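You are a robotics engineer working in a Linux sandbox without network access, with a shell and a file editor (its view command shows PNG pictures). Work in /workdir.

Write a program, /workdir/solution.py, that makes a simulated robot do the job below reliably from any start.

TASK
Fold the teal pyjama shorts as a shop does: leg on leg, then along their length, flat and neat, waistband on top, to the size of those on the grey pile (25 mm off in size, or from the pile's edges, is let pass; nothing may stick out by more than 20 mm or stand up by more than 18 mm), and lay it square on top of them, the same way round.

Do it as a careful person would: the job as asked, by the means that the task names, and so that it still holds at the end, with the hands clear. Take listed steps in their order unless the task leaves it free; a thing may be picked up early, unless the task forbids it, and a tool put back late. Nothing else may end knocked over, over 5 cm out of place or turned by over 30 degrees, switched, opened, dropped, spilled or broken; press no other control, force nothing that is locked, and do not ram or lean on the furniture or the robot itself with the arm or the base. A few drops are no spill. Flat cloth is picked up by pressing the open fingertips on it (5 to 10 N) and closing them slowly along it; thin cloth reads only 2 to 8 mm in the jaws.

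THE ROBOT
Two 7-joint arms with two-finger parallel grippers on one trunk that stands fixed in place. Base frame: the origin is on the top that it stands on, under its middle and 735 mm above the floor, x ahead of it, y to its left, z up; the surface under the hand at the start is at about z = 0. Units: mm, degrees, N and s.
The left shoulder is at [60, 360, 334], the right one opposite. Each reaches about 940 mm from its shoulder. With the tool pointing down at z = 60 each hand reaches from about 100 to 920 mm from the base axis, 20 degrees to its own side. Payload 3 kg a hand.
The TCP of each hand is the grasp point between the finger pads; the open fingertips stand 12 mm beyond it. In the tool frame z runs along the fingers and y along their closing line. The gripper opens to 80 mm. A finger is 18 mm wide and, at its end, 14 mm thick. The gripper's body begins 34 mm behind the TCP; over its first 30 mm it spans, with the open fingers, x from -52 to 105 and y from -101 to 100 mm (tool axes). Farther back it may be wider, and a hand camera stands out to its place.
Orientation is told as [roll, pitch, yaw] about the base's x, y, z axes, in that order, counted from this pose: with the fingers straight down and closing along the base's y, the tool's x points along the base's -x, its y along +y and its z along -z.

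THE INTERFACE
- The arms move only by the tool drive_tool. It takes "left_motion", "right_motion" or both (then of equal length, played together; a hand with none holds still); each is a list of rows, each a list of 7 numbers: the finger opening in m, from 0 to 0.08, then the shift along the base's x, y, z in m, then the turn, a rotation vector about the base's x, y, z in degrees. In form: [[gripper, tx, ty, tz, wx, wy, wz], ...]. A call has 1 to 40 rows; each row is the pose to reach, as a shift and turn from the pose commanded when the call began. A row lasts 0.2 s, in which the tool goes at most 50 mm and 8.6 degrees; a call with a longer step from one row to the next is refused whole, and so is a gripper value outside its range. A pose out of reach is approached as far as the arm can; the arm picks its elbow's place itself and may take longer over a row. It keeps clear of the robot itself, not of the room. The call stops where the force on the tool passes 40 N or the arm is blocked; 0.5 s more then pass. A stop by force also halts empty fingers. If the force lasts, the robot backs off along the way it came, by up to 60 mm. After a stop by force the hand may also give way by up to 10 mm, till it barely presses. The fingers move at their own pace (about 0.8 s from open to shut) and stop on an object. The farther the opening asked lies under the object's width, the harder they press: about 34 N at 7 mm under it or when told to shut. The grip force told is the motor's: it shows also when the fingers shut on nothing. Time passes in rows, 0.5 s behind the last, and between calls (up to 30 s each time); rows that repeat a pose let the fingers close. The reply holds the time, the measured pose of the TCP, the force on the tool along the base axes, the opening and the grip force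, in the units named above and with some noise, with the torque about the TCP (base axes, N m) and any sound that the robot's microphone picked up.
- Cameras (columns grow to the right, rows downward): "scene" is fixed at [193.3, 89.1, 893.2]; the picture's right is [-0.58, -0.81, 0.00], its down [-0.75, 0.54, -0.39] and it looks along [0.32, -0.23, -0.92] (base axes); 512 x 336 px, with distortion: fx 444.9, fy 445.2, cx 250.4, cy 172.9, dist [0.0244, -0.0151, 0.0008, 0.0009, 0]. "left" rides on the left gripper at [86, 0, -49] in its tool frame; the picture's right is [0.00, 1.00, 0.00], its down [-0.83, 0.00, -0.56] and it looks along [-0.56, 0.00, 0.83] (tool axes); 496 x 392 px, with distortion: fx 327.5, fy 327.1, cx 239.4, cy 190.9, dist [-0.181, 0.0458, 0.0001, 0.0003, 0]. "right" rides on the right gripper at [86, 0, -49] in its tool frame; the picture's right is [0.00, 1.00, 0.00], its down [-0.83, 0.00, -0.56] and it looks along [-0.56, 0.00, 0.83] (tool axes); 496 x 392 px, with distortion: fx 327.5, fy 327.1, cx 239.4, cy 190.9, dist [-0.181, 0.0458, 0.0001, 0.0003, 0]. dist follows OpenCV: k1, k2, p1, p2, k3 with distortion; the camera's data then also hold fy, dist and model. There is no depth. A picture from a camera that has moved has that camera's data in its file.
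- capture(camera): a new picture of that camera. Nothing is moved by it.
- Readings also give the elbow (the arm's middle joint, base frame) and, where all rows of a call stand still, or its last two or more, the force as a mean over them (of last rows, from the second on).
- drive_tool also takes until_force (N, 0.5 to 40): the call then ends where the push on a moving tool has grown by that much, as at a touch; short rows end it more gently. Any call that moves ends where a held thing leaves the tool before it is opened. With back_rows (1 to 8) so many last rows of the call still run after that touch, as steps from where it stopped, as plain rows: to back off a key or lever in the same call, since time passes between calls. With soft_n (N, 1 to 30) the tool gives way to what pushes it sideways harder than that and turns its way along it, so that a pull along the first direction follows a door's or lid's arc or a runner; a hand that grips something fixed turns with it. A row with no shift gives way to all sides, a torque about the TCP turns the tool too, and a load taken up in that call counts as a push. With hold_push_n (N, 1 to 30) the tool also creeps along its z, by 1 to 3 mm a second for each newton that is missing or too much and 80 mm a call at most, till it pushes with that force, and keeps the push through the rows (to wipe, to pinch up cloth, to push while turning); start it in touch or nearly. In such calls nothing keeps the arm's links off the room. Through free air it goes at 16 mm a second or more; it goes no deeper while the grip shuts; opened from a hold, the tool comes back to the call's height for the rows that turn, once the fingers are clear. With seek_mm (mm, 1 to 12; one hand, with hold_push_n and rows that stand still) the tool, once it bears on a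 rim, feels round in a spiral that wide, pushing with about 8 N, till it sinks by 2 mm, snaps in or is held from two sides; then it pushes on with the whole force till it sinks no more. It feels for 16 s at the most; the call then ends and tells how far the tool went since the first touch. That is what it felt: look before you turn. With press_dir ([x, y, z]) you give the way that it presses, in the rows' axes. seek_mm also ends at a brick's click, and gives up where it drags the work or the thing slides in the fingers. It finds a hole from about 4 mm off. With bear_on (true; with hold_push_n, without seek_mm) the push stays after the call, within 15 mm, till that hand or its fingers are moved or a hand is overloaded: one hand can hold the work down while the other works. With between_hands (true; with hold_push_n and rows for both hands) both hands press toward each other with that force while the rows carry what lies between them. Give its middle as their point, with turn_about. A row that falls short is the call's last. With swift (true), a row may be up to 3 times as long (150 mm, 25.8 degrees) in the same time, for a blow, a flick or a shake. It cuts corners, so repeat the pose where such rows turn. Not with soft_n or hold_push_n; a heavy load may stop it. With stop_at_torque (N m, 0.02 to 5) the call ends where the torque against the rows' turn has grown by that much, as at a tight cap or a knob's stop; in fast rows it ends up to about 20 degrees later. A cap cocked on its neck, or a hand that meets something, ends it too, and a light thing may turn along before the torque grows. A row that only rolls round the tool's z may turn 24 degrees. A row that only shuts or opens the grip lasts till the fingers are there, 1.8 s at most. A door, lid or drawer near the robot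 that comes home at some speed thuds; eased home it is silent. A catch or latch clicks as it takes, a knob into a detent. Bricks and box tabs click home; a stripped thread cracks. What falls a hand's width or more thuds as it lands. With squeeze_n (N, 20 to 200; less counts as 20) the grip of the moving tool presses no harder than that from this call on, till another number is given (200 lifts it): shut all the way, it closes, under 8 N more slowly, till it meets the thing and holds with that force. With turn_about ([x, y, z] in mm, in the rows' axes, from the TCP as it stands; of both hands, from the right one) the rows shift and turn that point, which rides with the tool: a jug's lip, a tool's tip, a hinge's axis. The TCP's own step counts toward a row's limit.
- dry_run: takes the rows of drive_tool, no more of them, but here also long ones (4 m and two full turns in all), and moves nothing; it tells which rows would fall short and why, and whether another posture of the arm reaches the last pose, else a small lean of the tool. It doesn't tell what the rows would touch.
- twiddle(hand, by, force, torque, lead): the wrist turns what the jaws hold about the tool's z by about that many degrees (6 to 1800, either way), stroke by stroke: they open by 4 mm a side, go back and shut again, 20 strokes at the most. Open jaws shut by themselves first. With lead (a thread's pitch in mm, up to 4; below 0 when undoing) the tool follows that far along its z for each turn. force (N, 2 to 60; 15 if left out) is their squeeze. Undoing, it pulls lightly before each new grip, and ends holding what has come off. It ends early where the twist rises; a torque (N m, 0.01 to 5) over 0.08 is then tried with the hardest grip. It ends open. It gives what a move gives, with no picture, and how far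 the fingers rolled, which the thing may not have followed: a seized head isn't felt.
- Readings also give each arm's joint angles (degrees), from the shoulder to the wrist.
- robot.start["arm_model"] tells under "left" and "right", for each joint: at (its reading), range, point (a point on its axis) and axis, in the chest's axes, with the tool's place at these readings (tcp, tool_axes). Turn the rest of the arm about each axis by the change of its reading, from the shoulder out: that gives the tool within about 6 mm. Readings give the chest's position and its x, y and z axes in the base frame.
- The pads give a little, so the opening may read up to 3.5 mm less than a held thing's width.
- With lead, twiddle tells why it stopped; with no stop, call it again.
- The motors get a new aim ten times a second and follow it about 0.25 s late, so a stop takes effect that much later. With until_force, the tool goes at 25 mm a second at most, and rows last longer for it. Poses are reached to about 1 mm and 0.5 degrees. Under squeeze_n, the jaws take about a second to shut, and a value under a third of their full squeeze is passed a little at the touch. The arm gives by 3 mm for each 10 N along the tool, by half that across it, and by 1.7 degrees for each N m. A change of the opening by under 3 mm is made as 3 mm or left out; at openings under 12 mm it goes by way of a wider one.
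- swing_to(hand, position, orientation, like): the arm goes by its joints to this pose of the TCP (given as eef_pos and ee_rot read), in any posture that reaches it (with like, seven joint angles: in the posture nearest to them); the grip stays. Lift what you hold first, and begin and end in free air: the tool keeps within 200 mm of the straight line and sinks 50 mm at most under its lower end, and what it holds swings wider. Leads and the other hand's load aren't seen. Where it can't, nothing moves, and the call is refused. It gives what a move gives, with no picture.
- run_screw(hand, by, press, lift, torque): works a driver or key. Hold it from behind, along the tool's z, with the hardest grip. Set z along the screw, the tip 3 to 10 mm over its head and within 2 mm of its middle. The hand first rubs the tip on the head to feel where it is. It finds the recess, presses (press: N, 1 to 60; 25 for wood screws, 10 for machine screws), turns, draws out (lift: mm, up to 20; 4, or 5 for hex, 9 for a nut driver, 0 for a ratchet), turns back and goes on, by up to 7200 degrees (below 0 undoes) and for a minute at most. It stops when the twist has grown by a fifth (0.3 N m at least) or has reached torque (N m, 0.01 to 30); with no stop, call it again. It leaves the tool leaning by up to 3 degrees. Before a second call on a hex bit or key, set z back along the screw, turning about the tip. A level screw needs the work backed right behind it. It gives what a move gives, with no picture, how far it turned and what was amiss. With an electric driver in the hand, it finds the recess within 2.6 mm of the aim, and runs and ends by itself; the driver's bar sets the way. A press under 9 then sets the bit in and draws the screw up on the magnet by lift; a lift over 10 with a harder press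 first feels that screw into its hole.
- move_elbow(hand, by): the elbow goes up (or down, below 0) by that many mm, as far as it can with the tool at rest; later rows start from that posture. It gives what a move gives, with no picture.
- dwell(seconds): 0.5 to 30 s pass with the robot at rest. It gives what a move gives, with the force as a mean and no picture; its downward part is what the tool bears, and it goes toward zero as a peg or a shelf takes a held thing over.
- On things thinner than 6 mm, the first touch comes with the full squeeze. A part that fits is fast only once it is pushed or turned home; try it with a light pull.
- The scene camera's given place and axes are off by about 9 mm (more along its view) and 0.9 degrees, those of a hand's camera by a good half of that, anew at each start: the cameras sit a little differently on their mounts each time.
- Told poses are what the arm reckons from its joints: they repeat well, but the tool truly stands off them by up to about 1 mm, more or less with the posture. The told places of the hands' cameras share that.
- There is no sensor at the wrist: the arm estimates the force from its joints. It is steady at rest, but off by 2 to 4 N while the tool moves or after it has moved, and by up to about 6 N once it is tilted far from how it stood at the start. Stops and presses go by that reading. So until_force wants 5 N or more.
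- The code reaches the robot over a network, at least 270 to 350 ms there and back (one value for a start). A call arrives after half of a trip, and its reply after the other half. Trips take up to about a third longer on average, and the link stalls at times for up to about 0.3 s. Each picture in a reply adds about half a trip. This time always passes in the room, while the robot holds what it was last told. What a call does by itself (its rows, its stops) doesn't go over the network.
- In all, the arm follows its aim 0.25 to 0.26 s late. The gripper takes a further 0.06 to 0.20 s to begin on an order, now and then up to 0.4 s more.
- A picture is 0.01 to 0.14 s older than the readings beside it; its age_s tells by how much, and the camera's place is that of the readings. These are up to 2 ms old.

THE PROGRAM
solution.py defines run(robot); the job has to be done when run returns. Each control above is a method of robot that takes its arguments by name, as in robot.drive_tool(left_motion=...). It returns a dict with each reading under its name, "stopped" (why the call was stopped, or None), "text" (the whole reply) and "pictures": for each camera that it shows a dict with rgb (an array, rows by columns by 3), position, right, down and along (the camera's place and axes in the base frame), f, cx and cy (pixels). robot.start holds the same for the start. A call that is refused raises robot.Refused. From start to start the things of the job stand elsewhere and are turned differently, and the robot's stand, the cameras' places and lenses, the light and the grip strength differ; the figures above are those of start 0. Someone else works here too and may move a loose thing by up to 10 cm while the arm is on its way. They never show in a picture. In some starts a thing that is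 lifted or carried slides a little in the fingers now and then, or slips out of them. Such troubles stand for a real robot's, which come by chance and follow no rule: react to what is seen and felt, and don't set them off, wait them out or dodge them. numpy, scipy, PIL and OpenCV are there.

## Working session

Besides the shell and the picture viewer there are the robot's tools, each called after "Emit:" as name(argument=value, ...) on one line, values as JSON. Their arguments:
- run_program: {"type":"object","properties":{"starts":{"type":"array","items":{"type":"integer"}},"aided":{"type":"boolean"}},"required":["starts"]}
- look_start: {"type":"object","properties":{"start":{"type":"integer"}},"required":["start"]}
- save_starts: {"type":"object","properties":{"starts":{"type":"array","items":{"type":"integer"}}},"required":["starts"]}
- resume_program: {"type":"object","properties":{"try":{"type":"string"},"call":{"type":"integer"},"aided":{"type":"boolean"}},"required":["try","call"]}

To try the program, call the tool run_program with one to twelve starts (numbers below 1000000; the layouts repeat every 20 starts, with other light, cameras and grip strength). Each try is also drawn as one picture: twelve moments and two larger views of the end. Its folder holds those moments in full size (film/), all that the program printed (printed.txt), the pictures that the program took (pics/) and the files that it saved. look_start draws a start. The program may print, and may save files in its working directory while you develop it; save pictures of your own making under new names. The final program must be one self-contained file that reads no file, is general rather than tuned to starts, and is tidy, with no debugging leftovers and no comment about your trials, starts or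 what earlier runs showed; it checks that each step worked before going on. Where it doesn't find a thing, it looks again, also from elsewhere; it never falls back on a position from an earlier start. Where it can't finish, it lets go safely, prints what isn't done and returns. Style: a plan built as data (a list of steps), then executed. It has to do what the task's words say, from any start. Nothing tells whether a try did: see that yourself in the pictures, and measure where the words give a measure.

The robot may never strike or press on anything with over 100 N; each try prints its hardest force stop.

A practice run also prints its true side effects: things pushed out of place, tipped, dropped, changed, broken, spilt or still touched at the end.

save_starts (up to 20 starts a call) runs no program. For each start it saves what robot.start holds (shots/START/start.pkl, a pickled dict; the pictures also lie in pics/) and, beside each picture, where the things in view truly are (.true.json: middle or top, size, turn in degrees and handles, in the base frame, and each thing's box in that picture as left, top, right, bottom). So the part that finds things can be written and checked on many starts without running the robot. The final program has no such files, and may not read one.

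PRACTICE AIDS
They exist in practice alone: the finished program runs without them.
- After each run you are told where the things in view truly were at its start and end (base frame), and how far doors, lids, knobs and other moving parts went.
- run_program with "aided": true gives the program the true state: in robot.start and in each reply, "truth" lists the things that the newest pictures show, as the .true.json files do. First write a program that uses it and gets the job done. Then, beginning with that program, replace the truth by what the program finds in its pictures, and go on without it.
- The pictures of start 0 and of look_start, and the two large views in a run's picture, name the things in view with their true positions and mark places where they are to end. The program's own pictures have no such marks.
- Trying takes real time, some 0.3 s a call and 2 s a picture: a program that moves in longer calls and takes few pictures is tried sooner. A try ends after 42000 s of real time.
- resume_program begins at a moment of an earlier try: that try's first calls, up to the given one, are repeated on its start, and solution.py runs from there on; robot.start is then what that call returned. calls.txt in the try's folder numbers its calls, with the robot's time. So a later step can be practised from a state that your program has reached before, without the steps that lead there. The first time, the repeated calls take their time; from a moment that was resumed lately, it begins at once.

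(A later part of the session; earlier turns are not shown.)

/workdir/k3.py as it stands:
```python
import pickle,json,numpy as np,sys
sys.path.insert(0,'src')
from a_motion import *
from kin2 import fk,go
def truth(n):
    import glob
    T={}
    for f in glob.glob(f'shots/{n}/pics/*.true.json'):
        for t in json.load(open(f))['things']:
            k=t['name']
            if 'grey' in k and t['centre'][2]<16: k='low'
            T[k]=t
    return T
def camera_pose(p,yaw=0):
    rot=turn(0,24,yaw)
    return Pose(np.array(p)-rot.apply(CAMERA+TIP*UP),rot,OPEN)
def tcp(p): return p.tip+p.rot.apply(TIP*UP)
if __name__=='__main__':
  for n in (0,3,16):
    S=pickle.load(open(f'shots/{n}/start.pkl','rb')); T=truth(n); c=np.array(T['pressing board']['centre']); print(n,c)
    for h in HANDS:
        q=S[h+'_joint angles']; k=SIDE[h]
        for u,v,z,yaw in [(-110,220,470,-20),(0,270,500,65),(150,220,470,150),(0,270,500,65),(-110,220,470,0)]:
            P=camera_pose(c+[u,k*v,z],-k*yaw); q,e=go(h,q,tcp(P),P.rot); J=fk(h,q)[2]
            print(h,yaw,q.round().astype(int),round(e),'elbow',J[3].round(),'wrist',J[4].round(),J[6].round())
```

```bash
cd /workdir && cat src/c_job.py
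```

```text
# ---------------------------------------------------------------- the job

TRIES = 3
OFF_LIMIT = 25.0        # the task's limits: size and edges, sticking out, standing up
OUT_LIMIT = 20.0
UP_LIMIT = 18.0

WORKPLACE = Frame(np.array([450.0, -70.0]), 0.0)    # the search for the shorts begins before the robot
SURVEY = [(-110, 220, 470, -20), (0, 270, 500, 65), (150, 220, 470, 150)]   # u, v, z, yaw of either camera
PILE_SEARCH = [(490, 490), (400, 620), (620, 400), (450, 250)]
CLOTH_Z = 11.0          # rough height of the spread cloth, till the hand has felt it
PILE_Z = 30.0           # likewise for the pile
LEG_THICK = 2.8         # one leg, as a fingertip feels it
FOLDED_THICK = 16.0     # folded shorts lying loose

HELD = 1.2              # the jaws read more than this with cloth in them
LUMP = 9.6              # and more than this when it has bunched up
NARROW = 32.0           # an opening that gathers little more cloth
SNUG = 9.0              # the opening down to which pressing fingers gather cloth
HOVER = 70.0
BRUSH = 11.0            # height of fingertips that turn a standing edge over
PAT = 7.5               # height of fingertips that crease the folded shorts
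RIDGE_BACK = 10.0       # the left and the right pinch lie this far short of the folded length:
CENTRE_BACK = 27.0      # they draw cloth in from the legs
CORNER_SHIFT = {"left": (-7, 9), "right": (-6, 4)}     # makes the upper leg follow the gathered lower one
GLIDE = 0.67            # from this share of its way a corner comes down straight, not to drag the leg
LAY_INSET = (33.0, 35.0)        # the right fingertips from the pile's far right corner
LAY_HEIGHT = 21.0
LAY_LEAN = (38.0, -25.0)        # roll and pitch that lengthen the right hand's reach and keep the long fold straight
DRAW_WAY = np.array([0.72, 0.69])


class Bite(namedtuple("Bite", "edge side depth gap rise")):
    """A pinch at a cloth's edge. The inner finger stays `depth` inside it, `rise` over the support;
    the outer one starts `gap` outside, toward `side` of v, and skims the support as it closes."""

    def pose(self, shut, z):
        grip = (self.depth + self.gap) * (1 - shut)
        tilt = np.degrees(np.arcsin(self.rise / (FINGER_THICK + max(grip, 10))))
        pose = Pose(self.edge.point(0, -self.side * (self.depth - max(grip, 5) / 2)),
                    turn(-self.side * tilt, 0, self.edge.yaw), max(grip, 5))
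        return resting(pose, z)._replace(grip=grip)


class Job:
    """What is known of the shorts and the pile, and the steps that work on them."""

    def __init__(self, robot):
        self.robot = robot
        self.arms = Arms(robot)
        self.mounts = {h: np.zeros(6) for h in HANDS}
        self.board_z, self.pile_z = CLOTH_Z - LEG_THICK, PILE_Z
        self.shorts = self.pile = None      # their frames
        self.length = None                  # of the spread shorts
        self.size = np.zeros(2)             # of the pile
        self.spread = self.seen = None      # outlines in the shorts' frame: at first, and as last seen
        self.shape = self.folded = None     # outlines in the pile's frame: its own, and that of the shorts on it
        self.fold_line = None               # u of the second fold
        self.span = None                    # between the hands on the fold line
        self.rest = None                    # the last stretch onto the pile, which the left hand draws alone
        self.just_seen = False

    # ------------------------------------------------------------ looking

    def view(self, hand):
        return View(self.robot.capture(camera=hand)["pictures"][hand], self.mounts[hand])

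    def look_down(self, hand, place, yaw):
        self.arms.travel(hand, camera_pose(place, yaw))
        self.arms.raise_elbows()
        return [self.view(hand)]

    def see_whole(self, what, finder, views, z):
        """The outline that `finder` picks out, with more views from over it for as long as it is cut off."""
        patch = finder(views, z)
        for step, yaw in (((-15, -60), 0), ((60, 60), -90), ((-80, 0), -45)):
            if patch.whole:
                break
            middle = patch.outline.mean(axis=0) if patch.found else views[-1].told_place[:2]
            views = views + self.look_down("left", np.r_[middle + step, 540], yaw)
            patch = finder(views, z)
        if not patch.whole:
            raise Failed(f"{what} can't be seen whole")
        return patch.outline

    def see_shorts(self):
        frame = self.shorts
        views = self.look_down("right", frame.point(self.length / 2, -260, 480), 65)
        views += self.look_down("left", frame.point(self.length / 2, 170, 560), -90)
        return self.see_whole("the shorts", teal_patch, views, self.board_z + 7)

    def see_folded(self):
        views = self.look_down("left", self.pile.point(*self.size / 2, 560), 0)
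        self.folded = self.pile.local(self.see_whole("the folded shorts", teal_patch, views, self.pile_z + 10))
        return self.folded.min(axis=0), self.folded.max(axis=0) - self.size

    def sight_peak(self, view):
        """The line of sight over the highest place of the folded shorts, as points across them."""
        border = view.teal_border()
        if not len(border):
            raise Failed("the folded shorts can't be seen from the side")
        place, rays = view.camera()[0], view.rays(border)
        rays /= (rays @ self.pile.way(0, 1))[:, None]
        distances = np.linspace(30, self.size[1] - 40, 8) - self.pile.local(place)[1]
        return place + distances[:, None] * rays[np.argmax(rays[:, 2])]

    def see_peak(self):
        """How far the folded shorts stand up, and where. Of two level views the lower reading counts,
        since something teal far behind them may join their outline in one."""
        pile, top = self.pile, self.pile_z + FOLDED_THICK
        poses = [camera_pose(pile.point(self.size[0] / 2 + u, -290, top + UP_LIMIT), pile.yaw + yaw, pitch=-36)
                 for u, yaw in ((25, 88), (80, 94))]
        self.arms.travel("right", shifted(poses[0], 90 * UP))
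        sights = []
        for pose in poses:
            self.arms.play({"right": [pose]})
            sights.append(self.sight_peak(self.view("right")))
        self.arms.move(right=shifted(poses[0], 130 * UP))
        sight = min(sights, key=lambda points: points[:, 2].max())
        return sight[:, 2].max() - top, np.clip(pile.local(sight), 12, self.size - 12)

    def both_legs_up(self):
        """With both legs lifted, the left camera sees bare board well inside the side seam's old place."""
        view = self.view("left")
        border = biggest_outline(tealness(view.rgb) < BARE)
        bare = self.shorts.local(view.unproject(border[view.clear(border)], self.board_z))
        return any(edge_at(self.spread, u, 1) - v > 24 for u, v in bare if abs(u - self.fold_line) < 60)

    def drift(self, hand):
        """How far the cloth's edge under a hand lies from where it was last seen."""
        view = self.view(hand)
        border = view.teal_border()
        border = border[view.clear(border)]
        if not len(border):
            return np.inf
        edge = self.shorts.local(view.unproject(border, self.board_z + 7))
        return np.percentile(cKDTree(self.seen).query(edge)[0], 70)

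    def hover(self, **poses):
        for hand, pose in poses.items():
            self.arms.travel(hand, resting(pose, self.board_z + HOVER))
        self.check_unmoved(*poses)

    def check_unmoved(self, *hands):
        if not self.just_seen and max(map(self.drift, hands)) > 15:
            raise Moved("the shorts keep being moved")
        self.just_seen = False

    def find_again(self):
        self.rise(200)
        self.shorts = follow(self.shorts, self.seen, self.see_shorts())
        self.just_seen = True

    # ------------------------------------------------------------ handling

    def rise(self, z):
        poses = {h: self.arms.pose(h) for h in HANDS}
        self.arms.play({h: [shifted(p, max(0, z - p.tip[2]) * UP)] for h, p in poses.items()})

    def holds(self, *hands):
        return all(self.arms.grip[h] == 0 and self.arms.width(h) > HELD for h in hands)

    def let_go(self):
        """Set down whatever is held and take the hands clear."""
        poses = {h: self.arms.pose(h) for h in HANDS if self.holds(h)}
        if poses:
            low = {h: resting(p, min(lowest(p), self.pile_z + 30)) for h, p in poses.items()}
            self.arms.play({h: [p] for h, p in low.items()})
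            self.arms.play({h: [self.arms.pose(h)._replace(grip=30)] for h in poses})
        self.rise(200)

    def scoop(self, **bites):
        """Pinch edges from the hover, a little deeper after each miss."""
        arms = self.arms
        for _ in range(TRIES):
            arms.move(pace=25, **{h: b._replace(rise=b.rise + 2).pose(0, self.board_z + 3) for h, b in bites.items()})
            floors = {h: arms.feel(h, 12) for h in bites}
            shuts = np.linspace(0, 1, int(min(b.depth + b.gap for b in bites.values()) / 3.4) + 1)
            paths = {h: [b.pose(shut, floors[h] + 0.4) for shut in shuts] for h, b in bites.items()}
            if arms.play(paths):
                arms.move(pace=4, **{h: p[-1] for h, p in paths.items()})
            bites = {h: b._replace(depth=b.depth + 4) for h, b in bites.items() if not self.holds(h)}
            if not bites:
                return
            arms.move(**{h: [shifted(arms.pose(h), 5 * UP)._replace(grip=25), b.pose(0, self.board_z + 40)]
                         for h, b in bites.items()})
        raise Failed("the fingers don't get hold of the edge")

    def nip(self, pose, push):
        """Press the left fingertips on the cloth and gather it between them. Gives the cloth's height."""
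        arms = self.arms
        arms.move(pace=25, left=resting(pose, self.board_z + 9))
        felt = arms.feel("left", 20)
        pose = arms.pose("left")
        grips = np.r_[[pose.grip] * 3, np.linspace(pose.grip, SNUG, int((pose.grip - SNUG) / 3.4) + 1)]
        arms.play({"left": [pose._replace(grip=g) for g in grips]}, hold_push_n=push, press_dir=[0, 0, -1])
        arms.finish_closing("left")
        return felt

    def nip_legs(self, pose):
        """A lump that holds the jaws apart would let the lower leg slip out, so it is gathered anew."""
        arms = self.arms
        self.nip(pose, 8)
        for _ in range(TRIES):
            low = shifted(arms.pose("left"), 6 * UP)
            arms.move(pace=6, left=shifted(low, 8 * UP))
            if arms.width("left") < LUMP:
                return
            arms.move(pace=6, left=[low, low._replace(grip=NARROW)])
            self.nip(pose._replace(grip=NARROW), 10)

    def ridge_pose(self, inset, grip):
        """Fingers before and behind the fold line, `inset` inside the left leg's side seam."""
        place = self.shorts.point(self.fold_line, edge_at(self.spread, self.fold_line, 1) - inset)
        return Pose(place, turn(yaw=self.shorts.yaw - 90), grip)

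    def seam_bite(self, u, yaw, rise):
        """A pinch at the right leg's side seam, with the hand unturned or turned half round."""
        return Bite(self.shorts.at(u, edge_at(self.spread, u, -1), yaw), 1 if yaw else -1, 28, 7, rise)

    def hem_bite(self):
        return self.seam_bite(self.length - 45, 0, 2.0)

    def waist_bite(self):
        """The pinch nearest to the waistband's right end that the left hand reaches."""
        for u, yaw in product(range(25, 100, 10), (0, -180)):
            bite = self.seam_bite(u, yaw, 3.6)
            way_down = [shifted(bite.pose(0, self.board_z + z), self.shorts.way(-8, 0)) for z in (110, 0)]
            if self.arms.reaches(left=way_down):
                return bite
        raise Failed("the left hand doesn't reach the waistband's right end")

    def arc(self, hand, edge, roll, pitch):
        """A hand's way with its corner, in stretches: up, over the middle line, open, over the freed edge, away."""
        frame, start = self.shorts, self.arms.pose(hand)
        place = frame.point(frame.local(edge.origin)[0], -frame.local(start.tip)[1]) + frame.way(*CORNER_SHIFT[hand])
        end = resting(Pose(place, turn(roll) * turn(0, pitch, edge.yaw), 0), self.board_z + 10)
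        rise = 0.44 * np.linalg.norm(end.tip - start.tip)
        shares = (1 - np.cos(np.linspace(0, np.pi, 35)[1:])) / 2
        bowed = np.minimum(shares, GLIDE)
        heights = 2 * rise * np.sqrt(bowed / (1 - bowed)) * (1 - shares)
        over = [shifted(blend(start, end, t), z * UP) for t, z in zip(shares, heights)]
        loose = resting(end._replace(grip=16), self.board_z + 10)
        wiped = shifted(loose, frame.way(0, 30, -2))
        release = ((end, loose), (loose, wiped), (wiped, shifted(wiped, frame.way(15 * SIDE[hand], 0, 50))))
        return [over[:3], over[3:11], over[11:]] + [[blend(a, b, t) for t in (0.25, 0.5, 0.75, 1)] for a, b in release]

    def put_back(self, poses):
        """After a slip: return the cloth to where it was pinched, so that the step can begin anew."""
        self.arms.move(pace=20, **{h: [shifted(p, 40 * UP), shifted(p, 8 * UP)] for h, p in poses.items()})
        self.arms.move(pace=8, **{h: shifted(p, 14 * UP)._replace(grip=30) for h, p in poses.items()})
        raise Moved("the cloth keeps slipping out of the fingers")

    def bar(self, frame, u, v, z, lean, laid=0.0):
        """Poses of both hands with the fold line stretched between them; `laid` runs to 1 as it comes down."""
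        return {"right": Pose(frame.point(u, v, z), turn(*lean, frame.yaw), 0),
                "left": Pose(frame.point(u + 14 * laid, v + self.span, z - 5 * (1 - laid)),
                             turn(0, 30 * laid, frame.yaw) * turn(yaw=-90), 0)}

    def hang_z(self):
        """At this height of the hands, the hanging waistband passes over the pile."""
        return self.pile_z + self.fold_line + 13

    def can_carry(self, bars):
        return self.arms.reaches(**{h: [b[h] for b in bars] for h in HANDS})

    def carry(self, bars, pace):
        self.arms.move(pace=pace, ease=True, **{h: [b[h] for b in bars] for h in HANDS})
        if not self.holds(*HANDS):
            raise Failed("the shorts have slipped out of a hand")

    def pat(self, spots, yaw):
        """Press spots of the folded shorts straight down; a stroke would drag the top layers along."""
        arms, pile = self.arms, self.pile
        for spot in spots:
            path = [Pose(pile.point(*spot, self.pile_z + z), turn(yaw=pile.yaw + yaw), 36)
                    for z in (50, 50, PAT + 10, PAT + 2, PAT, PAT, 50)]
            if arms.reaches(left=path) and arms.play({"left": path}):
                arms.play({"left": path[-1:]})

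    # ------------------------------------------------------------ the steps

    def find_shorts(self):
        views, middle = [], WORKPLACE
        for _ in range(TRIES):
            for u, v, z, yaw in SURVEY:
                self.arms.move(**{h: camera_pose(middle.point(u, SIDE[h] * v, z), -SIDE[h] * yaw) for h in HANDS})
                views += [self.view(h) for h in HANDS]
            calibrate(views, list(self.mounts.values()), CLOTH_Z)
            patch = teal_patch(views, CLOTH_Z)
            if patch.whole:
                break
            step = np.clip(middle.local(patch.outline.mean(axis=0)), -50, 50) if patch.found else (0, 100)
            middle = middle.at(*step)
        else:
            raise Failed("the teal shorts can't be seen whole")
        self.shorts, misfit = mirror_frame(patch.outline)
        if misfit > 12:
            raise Failed("the teal shorts don't lie spread out")
        self.spread = self.seen = self.shorts.local(patch.outline)
        self.length = self.spread[:, 0].max()

    def find_pile(self):
        last_seen = [] if self.pile is None else [self.pile.point(*self.size / 2)[:2]]
        views = []
        for place in last_seen + PILE_SEARCH:
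            views += self.look_down("left", np.r_[place, 560], -90)
            if grey_patch(views, self.pile_z).found:
                break
        for yaw in (-45, 0, -70, -20):
            outline = self.see_whole("the grey pile", grey_patch, views, self.pile_z - 2)
            self.pile = folded_frame(outline)
            self.shape = self.pile.local(outline)
            before, self.size = self.size, self.shape.max(axis=0)
            if np.abs(self.size - before).max() < 6 and abs(self.size[1] - self.spread[:, 1].max()) < 40:
                return
            views = self.look_down("left", self.pile.point(*self.size / 2, 560), yaw)
        raise Failed("no two looks at the pile agree on the size of folded shorts")

    def feel_pile(self):
        above = Pose(self.pile.point(*self.size / 2, self.pile_z + 120), turn(yaw=self.pile.yaw - 90), 30)
        self.arms.travel("left", above)
        self.arms.move(pace=25, left=resting(above, self.pile_z + 14))
        self.pile_z = self.arms.feel("left", 38)
        self.arms.move(left=above)

    def raise_ridge(self):
        """A pinch from above takes only the upper leg, unless the lower one stands up under it."""
        arms = self.arms
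        self.fold_line = self.size[0] - RIDGE_BACK
        pose = self.ridge_pose(12, OPEN - 2)
        self.hover(right=self.hem_bite().pose(0, 0), left=pose)
        for _ in range(TRIES):
            self.board_z = self.nip(pose, 6) - LEG_THICK
            low = arms.pose("left")
            arms.move(pace=12, left=[shifted(low, 38 * UP), shifted(low, 12 * UP)])
            held = self.holds("left")
            arms.move(pace=8, left=shifted(low, 16 * UP)._replace(grip=24))
            arms.move(pace=25, left=shifted(low, 85 * UP)._replace(grip=24))
            if held:
                return
            arms.move(left=resting(pose, self.board_z + HOVER))
        raise Failed("the fingers don't gather the cloth")

    def fold_legs(self):
        arms, frame = self.arms, self.shorts
        arms.travel("right", Pose(frame.point(self.length - 80, -280, 330), turn(yaw=60), OPEN))
        arms.travel("left", Pose(frame.point(140, -60, 260), turn(yaw=frame.yaw - 90), OPEN))
        bites = {"left": self.waist_bite(), "right": self.hem_bite()}
        arms.move(left=arms.pose("left")._replace(rot=bites["left"].pose(0, 0).rot))
        arms.move(**{h: b.pose(0, self.board_z + HOVER) for h, b in bites.items()})
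        self.check_unmoved(*HANDS)
        self.scoop(**bites)
        pinched = {h: arms.pose(h) for h in HANDS}
        for roll, pitch in product((-30, -20, -10, 0), (-32, -20)):
            left, right = self.arc("left", bites["left"].edge, roll, 0), self.arc("right", bites["right"].edge, 10, pitch)
            if arms.reaches(left=sum(left, [])[::2], right=sum(right, [])[::2]):
                break
        for stretch, paths in enumerate(zip(left, right)):
            arms.play(dict(zip(HANDS, paths)))
            if stretch < 2 and not self.holds(*HANDS):
                self.put_back(pinched)
        arms.move(right=Pose(frame.point(self.length - 100, -150, 330), turn(), OPEN))
        arms.play({"left": [shifted(arms.pose("left"), frame.way(30, -75, 75))]})

    def smooth_seam(self):
        """The right hand holds the legs down while the left one brushes the upper side seam out flat."""
        arms, frame = self.arms, self.shorts
        above = resting(self.ridge_pose(0, OPEN), 180)
        arms.travel("left", above)
        for u in (self.fold_line, self.length - 45):
            hold = resting(Pose(frame.point(u, 60), turn(0, -22, frame.yaw + 90), 40), self.board_z + 120)
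            arms.travel("right", hold)
            arms.play({"right": [resting(hold, self.board_z + z) for z in (90, 60, 36, 22, 12, 8)]})
            arms.play({"right": [arms.pose("right")] * 5}, hold_push_n=8, press_dir=[0, 0, -1], bear_on=True)
            seam = edge_at(self.spread, u, 1)
            stroke = ((-90, HOVER), (-85, BRUSH), (-70, BRUSH), (20, BRUSH), (30, HOVER))
            arms.move(pace=25, left=[above._replace(tip=frame.point(u, seam + v, self.board_z + z)) for v, z in stroke])
            arms.move(right=hold)

    def check_half(self):
        self.seen = self.shorts.local(self.see_shorts())
        off = np.ptp(self.seen, axis=0) - np.ptp(self.spread, axis=0) * [1, 0.5]
        if np.abs(off).max() > 60 or not 0.42 < area(self.seen) / area(self.spread) < 0.6:
            raise Failed("the legs don't lie on each other")

    def take_fold_line(self):
        arms, frame = self.arms, self.shorts
        station = self.size[0] - CENTRE_BACK
        bite = Bite(frame.at(station, edge_at(self.seen, station, -1)), -1, 34, 12, 6.0)
        pose = self.ridge_pose(17, 60)
        self.hover(left=pose, right=bite.pose(0, 0))
        self.scoop(right=bite)
        for _ in range(TRIES):
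            self.nip_legs(pose)
            pinched = {h: arms.pose(h) for h in HANDS}
            u, v = frame.local(pinched["right"].tip)
            self.span = frame.local(pinched["left"].tip)[1] - v + 3
            arms.move(pace=15, **self.bar(frame, u, v, self.board_z + 110, (8, 0)))
            if self.holds(*HANDS) and self.both_legs_up():
                return
            if not self.holds("right"):
                self.put_back(pinched)
            pose = resting(pose._replace(grip=NARROW), self.board_z + 12)
            arms.move(pace=16, left=pose._replace(grip=0), right=shifted(pinched["right"], 30 * UP))
            arms.move(pace=8, left=pose)
        raise Failed("the left hand doesn't get both legs")

    def lift(self):
        """Lifted by the fold line, the shorts fold themselves: the waist on the near side, the legs on the far one."""
        frame, top = self.shorts, self.hang_z()
        u, v = frame.local(self.arms.pose("right").tip)
        self.carry([self.bar(frame, u, v, top - 90, (10, 0)), self.bar(frame, u, v + 20, top, (35, -5))], pace=25)
        self.arms.raise_elbows()

    def lay(self):
        """Trail the hanging halves onto the pile, as far as the right hand reaches."""
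        pile, top, low = self.pile, self.hang_z(), self.pile_z + LAY_HEIGHT
        far, v = self.size[0] - LAY_INSET[0], LAY_INSET[1]
        for short in range(32, 160, 8):
            if self.can_carry([self.bar(pile.at(*(8 - short) * DRAW_WAY), far, v, low, LAY_LEAN, 1)]):
                break
        else:
            raise Failed("the pile is out of reach")
        self.rest, frame = pile.way(*short * DRAW_WAY), pile.at(*-short * DRAW_WAY)
        for near in range(-26, 100, 10):
            if self.can_carry([self.bar(frame, u, v, z, LAY_LEAN)
                               for u, z in ((120, top), (near - 6, top), (near - 6, top - 40))]):
                break
        self.carry([self.bar(frame, near + 70, v - 60, top, LAY_LEAN), self.bar(frame, near, v, top, LAY_LEAN)], pace=22)
        self.robot.dwell(seconds=1.0)
        bars = []
        for t in np.linspace(0, 1, 9):
            ahead, down = (0.65 * t + 0.35 * bow for bow in (np.sin(t * np.pi / 2), 1 - np.cos(t * np.pi / 2)))
            z = np.interp(down, [0, 1], [top - 40, low])
            bars.append(self.bar(frame, near + (far - near) * ahead, v, z, LAY_LEAN, down))
        self.carry(bars, pace=22)

    def draw_home(self):
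        arms, pile = self.arms, self.pile
        pose = arms.pose("right")._replace(grip=36)
        arms.move(pace=12, right=shifted(pose, pile.way(0, -12, 4)))
        arms.move(pace=18, right=shifted(pose, pile.way(0, -65, 42)))
        low = shifted(arms.pose("left"), -2 * UP)
        arms.move(pace=10, left=[low, shifted(low, self.rest)])
        pose = arms.pose("left")._replace(grip=max(24, 3 * arms.width("left")))
        arms.move(pace=8, left=shifted(pose, pose.grip / 6 * UP))
        away = shifted(arms.pose("left"), pile.way(45, 0))
        arms.move(pace=12, left=[away, shifted(away, 40 * UP)._replace(grip=50)])
        arms.play({"left": [shifted(arms.pose("left"), 110 * UP)],
                   "right": [Pose(pile.point(140, -380, 250), turn(yaw=40), OPEN)]})

    def check_laid(self):
        if np.abs(self.see_folded()).max() > 3 * OFF_LIMIT:
            raise Failed("the shorts haven't come down folded on the pile")

    def pat_edges(self):
        """Crease the cross fold, the long fold and the side seams of both halves."""
        folded = self.folded
        near, far = folded[:, 0].min(), folded[:, 0].max()
        across = np.linspace(edge_at(folded, far - 35, 1) - 30, edge_at(folded, far - 35, -1) + 30, 8)
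        for inset in (28, 10):
            self.pat([(edge_at(folded, v, 1, axis=0) - inset, v) for v in across], 0)
        along = np.linspace(far - 40, edge_at(folded, across[-1], -1, axis=0) + 32, 7)
        self.pat([(u, edge_at(folded, u, -1) + 10) for u in along], -90)
        hem = edge_at(folded, folded[:, 1].max() - 25, -1, axis=0)
        self.pat([(u, edge_at(folded, u, 1) - 14) for u in np.linspace(hem + 32, far - 45, 4)], -90)
        shift = edge_at(folded, near + 30, 1) - edge_at(self.spread, 30, 1) - 14
        self.pat([(u, edge_at(self.spread, u - near, 1) + shift) for u in np.linspace(far - 60, near + 32, 4)], -90)

    def check_flat(self):
        for tries_left in reversed(range(TRIES)):
            self.rise(200)
            height, spots = self.see_peak()
            if height < UP_LIMIT - 4 or not tries_left:
                break
            self.pat(spots, 0)
        print(f"The highest place stands up by {height:.0f} mm.")
        if height > UP_LIMIT:
            raise Failed("part of the shorts still stands up")

    def check_square(self):
        low, high = self.see_folded()
        out = overhang(self.folded, self.shape)
        print("Off the pile's near, right, far and left edge: {:.0f}, {:.0f}, {:.0f}, {:.0f} mm.".format(*low, *high),
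              "Off its length and width: {:.0f}, {:.0f} mm. Sticking out: {:.0f} mm.".format(*(high - low), out))
        if np.abs([low, high, high - low]).max() > OFF_LIMIT or out > OUT_LIMIT:
            raise Failed("the shorts don't match the pile's edges")

    def perform(self, step):
        """Do a step; where the shorts have moved or slipped, find them anew and do it again."""
        for _ in range(TRIES - 1):
            try:
                return step.action(self)
            except Moved:
                self.find_again()
        return step.action(self)


Step = namedtuple("Step", "goal action")

PLAN = [
    Step("find the shorts", Job.find_shorts),
    Step("find the pile", Job.find_pile),
    Step("feel the pile's height", Job.feel_pile),
    Step("raise a ridge in the left leg", Job.raise_ridge),
    Step("fold leg on leg", Job.fold_legs),
    Step("smooth the side seam", Job.smooth_seam),
    Step("check the first fold", Job.check_half),
    Step("look at the pile again", Job.find_pile),
    Step("take the fold line by both ends", Job.take_fold_line),
    Step("fold the shorts along their length", Job.lift),
    Step("lay them on the pile, waistband on top", Job.lay),
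    Step("draw them square and let go", Job.draw_home),
    Step("check that they lie on the pile", Job.check_laid),
    Step("pat their edges down", Job.pat_edges),
    Step("make sure that they lie flat", Job.check_flat),
    Step("make sure that they lie square", Job.check_square),
]


def run(robot):
    job = Job(robot)
    for done, step in enumerate(PLAN):
        try:
            job.perform(step)
        except (Failed, robot.Refused) as trouble:
            print(f"Stopped: {trouble}. Not done: {'; '.join(s.goal for s in PLAN[done:])}.")
            with suppress(robot.Refused):
                job.let_go()
            return
    print("The shorts lie folded on the pile.")
```

```bash
cd /workdir && cat src/b_vision.py
```

```text
# ---------------------------------------------------------------- seeing

MAP_CORNER = np.array([60.0, -700.0])   # the table is mapped at 1 mm a cell from here
MAP_SIZE = (840, 1560)
CLEAR_SLOPE = 0.21                      # lower in a hand's picture, its fingers are in the way
MOUNT_DOUBT = np.r_[[4.0] * 3, [np.radians(0.5)] * 3]
TEAL = 0.10                             # tealness over this is surely the shorts,
BARE = 0.03                             # and under this surely not
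GLARE = 243                             # brighter than this, wood loses its colour


def tealness(rgb):
    return (rgb[..., 1] - rgb[..., 0]) / (rgb[..., 1] + rgb[..., 0] + 10)


def blueness(rgb):
    return (rgb[..., 2] - rgb[..., 0]) / (rgb[..., 2] + rgb[..., 0] + 10)


def biggest_outline(mask):
    """Border cells (column, row) of the mask's largest patch, thin links cut."""
    mask = cv2.morphologyEx(mask.astype(np.uint8), cv2.MORPH_OPEN, np.ones((5, 5), np.uint8))
    borders = cv2.findContours(mask, cv2.RETR_EXTERNAL, cv2.CHAIN_APPROX_NONE)[0]
    return max(borders, key=cv2.contourArea)[:, 0] if borders else np.zeros((0, 2), np.int32)


def area(outline):
    return cv2.contourArea(outline.astype(np.float32)) if len(outline) else 0.0


def overhang(outline, under):
    """How far an outline reaches beyond another one."""
    under = under.astype(np.float32)
    return max(-cv2.pointPolygonTest(under, point, True) for point in outline[::3].tolist())


class View:
    """A hand camera's picture. `mount` is that camera's shift and turn off its told place."""

    def __init__(self, picture, mount):
        self.rgb = cv2.GaussianBlur(picture["rgb"].astype(np.float32), (0, 0), 0.8)
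        self.mount = mount
        self.told_place = np.array(picture["position"], float)
        self.told_axes = np.array([picture["right"], picture["down"], picture["along"]], float)
        self.focal = np.array([picture["f"], picture.get("fy", picture["f"])])
        self.middle = np.array([picture["cx"], picture["cy"]])
        self.dist = np.array(picture.get("dist", np.zeros(5)), float)

    def camera(self):
        return (self.told_place + self.mount[:3] @ self.told_axes,
                Rotation.from_rotvec(self.mount[3:]).as_matrix() @ self.told_axes)

    def clear(self, pixels, margin=3):
        limit = [self.rgb.shape[1], self.middle[1] + CLEAR_SLOPE * self.focal[1]]
        return np.all((pixels > margin) & (pixels < np.subtract(limit, margin + 1)), axis=-1)

    def project(self, xy, z):
        place, axes = self.camera()
        ray = (xy - place[:2]) @ axes[:, :2].T + (z - place[2]) * axes[:, 2]
        x, y = (np.clip(ray[..., i] / np.maximum(ray[..., 2], 1), -1.5, 1.5) for i in (0, 1))
        k1, k2, p1, p2, k3 = self.dist
        r = x * x + y * y
        gain = 1 + r * (k1 + r * (k2 + r * k3)) + 2 * (p1 * y + p2 * x)
        return np.stack([x * gain + p2 * r, y * gain + p1 * r], axis=-1) * self.focal + self.middle

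    def rays(self, pixels):
        axes = self.camera()[1]
        flat = cv2.undistortPointsIter(((pixels - self.middle) / self.focal)[:, None], np.eye(3), self.dist,
                                       None, None, (cv2.TERM_CRITERIA_COUNT, 15, 0))[:, 0]
        return flat @ axes[:2] + axes[2]

    def unproject(self, pixels, z):
        place, rays = self.camera()[0], self.rays(pixels)
        return place[:2] + rays[:, :2] * (z - place[2]) / rays[:, 2:]

    def teal_border(self):
        return biggest_outline(tealness(self.rgb) > TEAL)


def calibrate(views, mounts, z):
    """Adjust the mounts so that all views agree on the outline of the teal cloth at height z."""
    edges, fields = {}, {}
    for view in views:
        border = view.teal_border()
        if view.clear(border).sum() > 100:
            inside = cv2.fillPoly(np.zeros(view.rgb.shape[:2], np.uint8), [border], 1)
            inner, outer = (cv2.distanceTransform(m, cv2.DIST_L2, cv2.DIST_MASK_PRECISE) for m in (inside, 1 - inside))
            edges[view] = border[view.clear(border)][::3]
            fields[view] = cv2.GaussianBlur(outer - inner + inside, (0, 0), 1.0).astype(float)
    pairs = [(a, b, b.clear(b.project(a.unproject(edges[a], z), z), margin=20)) for a, b in permutations(edges, 2)]

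    def misfit(values):
        for mount, value in zip(mounts, values.reshape(-1, 6)):
            mount[:] = value * MOUNT_DOUBT
        points = {view: view.unproject(edge, z) for view, edge in edges.items()}
        gaps = [map_coordinates(fields[b], b.project(points[a][shared], z).T[::-1], order=1, mode="nearest")
                for a, b, shared in pairs]
        return np.concatenate([3 * values] + [gap / (1 + gap ** 2) ** 0.25 for gap in gaps])

    misfit(least_squares(misfit, np.zeros(6 * len(mounts)), max_nfev=30).x)


def table_map(views, z):
    """The plane at height z from above, each cell mostly from the view that looks straightest at it."""
    cells = np.moveaxis(np.indices(MAP_SIZE), 0, -1) + MAP_CORNER
    total, weights = np.zeros(MAP_SIZE + (3,)), np.zeros(MAP_SIZE)
    for view in views:
        place, pixels = view.camera()[0], view.project(cells, z)
        weight = view.clear(pixels) / (1 + np.sum((cells - place[:2]) ** 2, axis=-1) / (place[2] - z) ** 2) ** 8
        total += weight[..., None] * cv2.remap(view.rgb, pixels.astype(np.float32), None, cv2.INTER_LINEAR)
        weights += weight
    return (total / np.maximum(weights, 1e-30)[..., None]).astype(np.float32), weights > 0


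class Patch:
    """The largest patch of a mask on the table map."""

    def __init__(self, mask, seen):
        border = biggest_outline(mask)
        self.outline = border[:, ::-1] + MAP_CORNER
        well_seen = cv2.erode(seen.astype(np.uint8), np.ones((9, 9), np.uint8))
        self.found = area(border) > 100 ** 2
        self.whole = self.found and bool(well_seen[border[:, 1], border[:, 0]].all())


def teal_patch(views, z):
    rgb, seen = table_map(views, z)
    return Patch(tealness(rgb) > TEAL, seen)


def grey_patch(views, z):
    """The lit top of the pile: the widest stretch of the coolest grey, which wood and floor lack."""
    rgb, seen = table_map(views, z)
    rgb = cv2.GaussianBlur(rgb, (0, 0), 1.0)
    blue, light = cv2.medianBlur(blueness(rgb), 5), rgb.mean(axis=-1)
    grey = seen & (np.abs(tealness(rgb)) < 0.08) & (np.abs(blue) < 0.2) & (rgb[..., 0] < GLARE)
    wide = cv2.erode(grey.astype(np.uint8), np.ones((121, 121), np.uint8), borderValue=0) > 0
    seed = np.unravel_index(np.argmax(np.where(wide, cv2.blur(blue, (121, 121)), -1)), MAP_SIZE)
    own_blue, own_light = (cv2.blur(layer, (121, 121))[seed] for layer in (blue, light))
    alike = grey & (blue > own_blue - 0.04) & (light > 0.68 * own_light) & (light < 1.3 * own_light) & wide.any()
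    core = cv2.erode(alike.astype(np.uint8), np.ones((7, 7), np.uint8))
    return Patch(cv2.dilate(core, np.ones((15, 15), np.uint8)), seen)   # colours bleed across the rim


def mirror_frame(outline):
    """Axes of the spread shorts: from the middle of the waist edge along their line of symmetry."""
    tree, middle = cKDTree(outline), outline.mean(axis=0)

    def misfit(values):
        frame = Frame(middle + [0, values[0]], values[1])
        mirrored = outline[::6] - 2 * frame.local(outline[::6])[:, 1:] * frame.way(0, 1)[:2]
        return tree.query(mirrored)[0]

    fit = min((least_squares(misfit, [1.0, yaw], loss="soft_l1") for yaw in (-20.0, 1.0, 20.0)), key=lambda f: f.cost)
    frame = Frame(middle + [0, fit.x[0]], fit.x[1])
    u = frame.local(outline)[:, 0]
    return frame.at(np.median(u[u < u.min() + 20]), 0), float(np.mean(fit.fun))


def follow(frame, known, outline):
    """The frame in which `outline` lies as the points `known` lay in `frame`."""
    tree, middle = cKDTree(known), known.mean(axis=0)

    def placed(values):
        turned = Frame(outline.mean(axis=0) + values[:2], frame.yaw + values[2])
        return turned.at(*-middle)

    return placed(least_squares(lambda values: tree.query(placed(values).local(outline[::6]))[0],
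                                np.ones(3), loss="soft_l1").x)


def edge_at(points, station, side, axis=1):
    """How far an outline reaches to the low (-1) or high (1) side of an axis, at a station on the other axis."""
    off = np.abs(points[:, 1 - axis] - station)
    return side * np.max(side * points[off < off.min() + 3, axis])


def folded_frame(outline):
    """Axes of folded shorts: from the corner where the waist edge meets the long fold."""
    frame = Frame(np.zeros(2), (cv2.minAreaRect(outline.astype(np.float32))[2] + 45) % 90 - 45)
    local = frame.local(outline)
    stations = local[:, 1].min() + 20 + np.arange(0, np.ptp(local[:, 1]) / 2, 4)
    slope = theilslopes([edge_at(local, v, -1, axis=0) for v in stations], stations)[0]
    frame = frame._replace(yaw=frame.yaw - np.degrees(np.arctan(slope)))
    return frame.at(*frame.local(outline).min(axis=0))
```

```bash
cd /workdir && ls runs/060_start78 && sed -n 78,95p runs/060_start78/calls.txt | cut -c1-330; cat runs/060_start78/printed.txt | tail -20; cat src/dev.py; cat mock.py | head -60
```

```text
calls.txt
film
film.png
log.txt
out.txt
pics
printed.txt
solution.py
state0.pkl
state1.pkl
state2.pkl
state3.pkl
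state4.pkl
state5.pkl
state6.pkl
state7.pkl
state8.pkl
78 147.8 s capture
79 148.7 s dry_run
80 152.3 s drive_tool
81 152.7 s dry_run
82 155.3 s drive_tool
83 155.7 s capture
84 156.2 s capture
85 157.8 s drive_tool
86 160.0 s drive_tool
87 164.0 s drive_tool
88 165.4 s drive_tool
89 166.5 s drive_tool
90 167.9 s drive_tool
91 169.7 s drive_tool


# ---- dev harness
import pickle, sys, traceback
def tr(o):
    for t in o.get('truth') or []:
        if 'teal' in t['name']: return t
def I(a): return ' '.join(','.join('%.0f'%x for x in r) for r in np.atleast_2d(a))
class Spy:
    def __init__(s,r): s.r=r; s.start=r.start; s.Refused=r.Refused; s.log=open('log.txt','w'); s.truth=None; s.n=0; s.step=''; s.all=None
    def __getattr__(s,name):
        def f(**k):
            o=getattr(s.r,name)(**k)
            s.n+=1
            if name=='capture':
                s.truth=tr(o) or s.truth; s.all=o.get('truth')
                print(s.n,s.step,'cap',k['camera'],*((I(s.truth['own_corners']),'top',s.truth['top_z']) if tr(o) else ()),file=s.log)
            elif name=='dry_run': print('   dry',o['text'][:200].replace('\n',' '),file=s.log)
            else:
                print(s.n,s.step,name,'t',o['clock'],(o['stopped'] or '')[:90],*['| %s %.0f %.0f %.1f r %.0f %.0f %.0f f %.0f %.0f %.0f w %.1f e %.0f'%(h[0],*o[h+'_eef_pos'],*o[h+'_ee_rot'],*o[h+'_contact_force'],o[h+'_width'],o[h+'_elbow'][1]) for h in HANDS],file=s.log)
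                if o['stopped'] and 'until_force' not in k and not('held thing' in o['stopped'] and s.step[:4] in('fold','take','rais')): print('  STOP',s.n,s.step,o['stopped'][15:52],end='',file=OUT)
                if 'out of reach' in o['text'] and name!='move_elbow': i=o['text'].index('out of reach'); print('  REACH',s.n,s.step,o['text'][i-11:i]+o['text'][i+48:i+110].replace('\n',' '),file=OUT)
            s.log.flush(); OUT.flush()
            return o
        return f
def P(*a): print('',*a,end='',file=OUT)
def wrap(name,after):
    f=getattr(Job,name)
    def g(j,*a,**k):
        o=f(j,*a,**k); after(j,o); return o
    setattr(Job,name,g)
wrap('drift',lambda j,o:o>8 and P('hv%.0f'%o)); wrap('scoop',lambda j,o:P('sc',*[j.arms.width(h) for h in HANDS if j.holds(h)])); wrap('nip',lambda j,o:P('nip',j.arms.width('left')))
wrap('see_peak',lambda j,o:P('peak %.0f u%.0f/%.0f'%(o[0]+j.pile_z+16,o[1][0,0],j.robot.truth['top_z']))); wrap('find_again',lambda j,o:P('AGAIN'))
def run(robot):
    global OUT
    OUT=open('out.txt','w')
    r=Spy(robot); j=Job(r)
    lay=min(LAYOUTS,key=lambda n:np.linalg.norm(np.subtract(LAYOUTS[n],tr(robot.start)['own_corners'][0] if tr(robot.start) else 0))) if STATE is None else STATE['lay']
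    globals().update(VARY.get('all',{})); globals().update(VARY.get(lay,{})); print(VARY.get(lay,''),end='',file=OUT)
    if STATE: j.__dict__.update(STATE['job']); j.arms.grip=STATE['grip']
    if 'setup' in globals(): setup(j,lay)
    try:
      for k,st in enumerate(PLAN):
        if STATE and k<=STATE['k']: continue
        if k>LAST: break
        r.step=name=st.action.__name__
        try: j.perform(st)
        finally:
            pickle.dump(dict(k=k,lay=lay,n=r.n,grip=j.arms.grip,job={a:(('F',*b) if isinstance(b,Frame) else b) for a,b in j.__dict__.items() if a not in('robot','arms')}),open('state%d.pkl'%k,'wb'))
            t=r.truth
            if name=='take_fold_line': P('take',r.n,*[j.arms.width(h) for h in HANDS])
            if name=='draw_home': P('D%.0f'%np.linalg.norm(j.rest))
            if name=='check_half': P('half',r.n,I(j.shorts.local(t['own_corners'])),'a%.2f\n '%(area(j.seen)/area(j.spread)))
            if name=='check_square': P('c',I(j.pile.local(t['own_corners'])),'n',I(j.pile.local(t['neck'])))
    except Exception as e: print(' EXC',r.step,r.n,repr(e),[f.lineno for f in traceback.extract_tb(e.__traceback__)],file=OUT); j.let_go()
    OUT.close()
import glob,sys,pickle
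exec(open('src/a_motion.py').read()+open('src/b_vision.py').read()+open('src/c_job.py').read())
from kin2 import fk,go
from k3 import truth
globals().update(eval('dict(%s)'%(sys.argv[2] if len(sys.argv)>2 else '')))
class Mock:
    def __init__(s,n):
        s.start=pickle.load(open(f'shots/{n}/start.pkl','rb')); s.q={h:np.array(s.start[h+'_joint angles']) for h in HANDS}; s.w={h:80 for h in HANDS}; s.log=[]; s.t=0; s.start=s.reply()
    def reply(s,text=''):
        o=dict(stopped=None,text=text,clock=s.t)
        for h in HANDS:
            T,Rm,P,_=fk(h,s.q[h]); o[h+'_eef_pos']=T; o[h+'_ee_rot']=Rotation.from_matrix(Rm).as_euler('xyz',degrees=True); o[h+'_width']=max(s.w[h],5); o[h+'_joint angles']=s.q[h]; o[h+'_elbow']=P[3]; o[h+'_contact_force']=np.zeros(3)
        return o
    def drive_tool(s,dry=False,**k):
        bad=0
        if 'until_force' in k: k={a:(b[:3] if len(b)<13 else b[:6] if len(b)<22 else b[:13]) if 'motion' in a else b for a,b in k.items()}
        for h in HANDS:
            if h+'_motion' not in k: continue
            T,Rm,_,_=fk(h,s.q[h]); q=s.q[h]; prev=np.zeros(7)
            for r in np.array(k[h+'_motion']):
                if not dry: assert np.linalg.norm(r[1:4]-prev[1:4])<.05 and (Rotation.from_rotvec(r[4:],degrees=True)*Rotation.from_rotvec(prev[4:],degrees=True).inv()).magnitude()<.15,(r,prev)
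                prev=r; q,e=go(h,q,T+r[1:4]*1000,Rotation.from_rotvec(r[4:],degrees=True)*Rotation.from_matrix(Rm)); bad=max(bad,e); s.why=(h,q.round(),e) if e>2 else getattr(s,'why',0)
                if not dry: s.log.append((h,q,e,fk(h,q)[2]))
            if not dry: s.q[h]=q; s.w[h]=r[0]*1000; n=len(k[h+'_motion'])
        if not dry: s.t+=n*.2+.85
        o=s.reply('fall short' if bad>2 and dry else '')
        if 'until_force' in k: o['stopped']='touch'
        return o
    def dry_run(s,**k):
        assert all(len(v)<=40 for v in k.values()); return s.drive_tool(dry=True,**k)
    def move_elbow(s,hand,by):
        T,Rm,_,_=fk(hand,s.q[hand])
        for i in range(25):
            q=s.q[hand].copy(); q[2]*=.85; q,e=go(hand,q,T,Rotation.from_matrix(Rm))
            if e<1: s.q[hand]=q
        return s.reply()
    def capture(s,**k): return s.reply()
    def swing_to(s,hand,position,orientation,like):
        s.q[hand]=go(hand,np.array(like),np.array(position),turn(*orientation))[0]; return s.reply()
    def dwell(s,**k): return s.reply()
def poly(F,pts):
    P=np.array([F.point(*p)[:2] for p in pts]); return np.concatenate([np.linspace(a,b,int(np.linalg.norm(a-b))+1) for a,b in zip(P,np.roll(P,-1,0))])
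side=[(0,196),(45,198),(150,255),(250,283),(300,288),(310,300),(481,317),(481,35),(290,12),(287,0)]
class Pt:
    def __init__(s,o): s.outline=o; s.found=s.whole=True; s.area=cv2.contourArea(o.astype('f4'))
class FV:
    def __init__(s,j): s.j=j
    def teal_border(s): return np.zeros((5,2))
    def clear(s,b): return np.ones(5,bool)
    def unproject(s,b,z): return np.array([s.j.shorts.point(*p)[:2] for p in s.j.seen[:5]])
    def camera(s): return s.j.pile.point(140,-290,65),0
    def rays(s,b): return np.array([s.j.pile.way(.3,1,-.03)])
_print=print
print=lambda *a,**k:None if str(a[0]).startswith(('Off','The h')) else _print(*a,**k)
ALL={}; OUT=open('mock.txt','w')
for n in eval(sys.argv[1]):
    T=truth(n); F=Frame(np.array(T['teal pyjama shorts']['neck'][:2]),T['pressing board']['yaw']-90.)
    if 'folded grey shorts' not in T: continue
    g=T['folded grey shorts']; G=Frame(np.array(g['centre'][:2]),g['yaw']-90.); G=G._replace(origin=G.point(-139,-158)[:2])
    fo=poly(G,[(0,0),(278,0),(278,285),(75,315),(75,215),(45,198),(0,198)])
```

```bash
cd /workdir && grep -E "^(8[2-9]|9[0-1]) " runs/060_start78/log.txt | cut -c1-330; for d in runs/060_start*; do echo $d; grep -E "take_fold_line drive" $d/log.txt | sed -n 4,7p | sed 's/.*| r/| r/' | cut -c1-100; done
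```

```text
82 take_fold_line drive_tool t 155.3  | l 489 206 89.3 r 0 0 -93 f -0 2 2 w 61.6 e 300 | r 459 -35 92.8 r 6 -0 -3 f 2 -1 1 w 46.3 e -252
83 take_fold_line cap left 690,251,33 680,249,9 222,154,9 215,148,23 top 37.0
84 take_fold_line cap right 690,251,33 680,249,9 222,154,9 215,148,23 top 37.0
85 take_fold_line drive_tool t 157.8  | l 490 206 89.3 r 0 0 -93 f -0 1 2 w 61.6 e 300 | r 458 -35 26.9 r 8 0 -3 f 2 -1 0 w 46.3 e -232
86 take_fold_line drive_tool t 160.0 stopped in row 7 (right hand): the force on the tool changed by as much as was asked; the  | l 490 206 89.3 r 0 0 -93 f -0 1 2 w 61.6 e 300 | r 459 -36 24.9 r 7 0 -3 f 0 0 0 w 46.3 e -231
87 take_fold_line drive_tool t 164.0  | l 490 206 89.3 r 0 0 -93 f -0 1 2 w 61.6 e 300 | r 460 -17 24.7 r 15 -0 -3 f 2 -1 2 w 11.1 e -253
88 take_fold_line drive_tool t 165.4 stopped in row 3 (right hand): the force on the tool passed its limit at 40 N (the reading | l 490 205 51.5 r 0 0 -93 f 1 2 0 w 61.6 e 287 | r 460 -18 26.6 r 15 -0 -3 f 1 0 3 w 11.1 e -253
89 take_fold_line drive_tool t 166.5  | l 490 205 52.3 r 0 0 -93 f 1 3 1 w 61.6 e 288 | r 459 -17 25.1 r 15 0 -3 f 1 -1 2 w 11.1 e -253
90 take_fold_line drive_tool t 167.9  | l 490 205 52.1 r 0 0 -93 f 1 3 1 w 61.6 e 288 | r 459 -16 27.1 r 15 -0 -3 f 2 2 5 w 29.2 e -253
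91 take_fold_line drive_tool t 169.7  | l 490 206 212.2 r 0 0 -93 f 0 0 1 w 61.6 e 344 | r 459 -17 209.3 r 15 -0 -3 f 1 -0 -0 w 30.2 e -302
runs/060_start60
| r 474 -43 24.4 r 8 0 -1 f 1 -1 -1 w 45.7 e -224
| r 476 -26 26.1 r 14 -0 -1 f 2 -6 5 w 7.3 e -243
| r 476 -26 26.2 r 14 -0 -1 f 2 -5 5 w 7.3 e -243
| r 476 -25 28.0 r 14 -0 -1 f 2 -2 2 w 6.6 e -243
runs/060_start61
| r 457 -78 24.1 r 8 0 0 f -1 1 1 w 46.0 e -244
| r 457 -60 23.6 r 14 -0 0 f 0 -2 2 w 8.4 e -267
| r 457 -60 23.6 r 14 -0 0 f 0 -2 0 w 8.4 e -267
| r 457 -60 23.8 r 14 -0 0 f 0 -2 -0 w 8.4 e -267
runs/060_start70
| r 480 -23 24.6 r 8 0 0 f 1 1 1 w 45.8 e -227
| r 482 -2 28.9 r 15 -0 0 f 2 1 10 w 4.0 e -245
| r 482 -2 28.9 r 15 -0 0 f 2 1 10 w 4.0 e -245
| r 482 -2 30.0 r 15 -0 0 f 0 0 3 w 3.8 e -245
runs/060_start71
| r 469 -23 24.2 r 8 0 2 f -2 -0 1 w 46.5 e -220
| r 471 -5 26.0 r 14 0 2 f -1 -6 8 w 6.2 e -238
| r 471 -5 26.0 r 14 0 2 f -1 -5 8 w 6.2 e -238
| r 471 -4 27.6 r 15 0 2 f -1 -2 4 w 5.8 e -239
runs/060_start72
| r 461 -41 24.4 r 8 -0 -0 f -0 1 1 w 45.8 e -232
| r 461 -22 24.9 r 14 0 -1 f 0 -2 4 w 7.3 e -250
| r 461 -22 24.9 r 14 0 -1 f 1 -2 4 w 7.3 e -250
| r 462 -22 25.9 r 14 0 -1 f 0 -0 3 w 7.0 e -251
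runs/060_start74
| r 453 -30 24.2 r 8 0 -4 f 0 -2 0 w 45.9 e -228
| r 454 -11 24.2 r 15 -0 -4 f 0 -6 3 w 8.1 e -247
| r 454 -11 24.2 r 15 -0 -4 f 0 -6 3 w 8.1 e -247
| r 454 -12 24.9 r 15 -0 -4 f 0 -4 2 w 7.9 e -248
runs/060_start75
| r 432 -15 24.3 r 8 -0 0 f -1 0 1 w 45.8 e -218
| r 432 4 24.0 r 14 0 0 f -0 -1 3 w 10.8 e -236
| r 432 4 24.0 r 14 0 0 f -0 -1 3 w 10.8 e -236
| r 432 4 24.2 r 14 0 0 f -0 -1 3 w 10.8 e -236
runs/060_start76
| r 464 -145 24.5 r 8 -0 2 f -1 -0 -0 w 45.8 e -263
| r 463 -127 24.7 r 14 0 2 f -2 0 1 w 7.0 e -284
| r 463 -127 24.7 r 14 0 2 f -2 0 1 w 7.0 e -284
| r 463 -127 25.5 r 14 0 2 f -2 -1 1 w 7.0 e -284
runs/060_start78
| r 459 -36 24.9 r 7 0 -3 f 0 0 0 w 46.3 e -231
| r 460 -17 24.7 r 15 -0 -3 f 2 -1 2 w 11.1 e -253
| r 460 -18 26.6 r 15 -0 -3 f 1 0 3 w 11.1 e -253
| r 459 -17 25.1 r 15 0 -3 f 1 -1 2 w 11.1 e -253
runs/060_start82
| r 452 -32 24.3 r 8 -0 5 f 0 -0 1 w 45.9 e -220
| r 450 -13 23.8 r 15 -0 5 f 1 -2 2 w 8.2 e -239
| r 450 -13 23.8 r 15 -0 5 f 1 -3 2 w 8.2 e -239
| r 450 -13 24.1 r 15 -0 5 f 0 -2 1 w 8.2 e -239
runs/060_start85
| r 474 -4 23.9 r 8 -0 0 f -1 -0 2 w 45.9 e -233
| r 475 13 23.8 r 14 0 -0 f -2 -3 2 w 8.5 e -249
| r 475 13 23.8 r 14 0 -0 f -1 -4 2 w 8.5 e -249
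| r 474 13 24.2 r 14 0 -0 f -1 -3 2 w 8.5 e -249
runs/060_start87
| r 430 -6 24.4 r 8 -0 -0 f -0 -0 4 w 46.5 e -223
| r 434 13 27.9 r 15 -0 -0 f 3 0 8 w 4.5 e -239
| r 434 13 27.9 r 15 -0 -0 f 3 0 8 w 4.5 e -239
| r 434 13 29.2 r 15 -0 -0 f 1 -0 4 w 4.2 e -239
```

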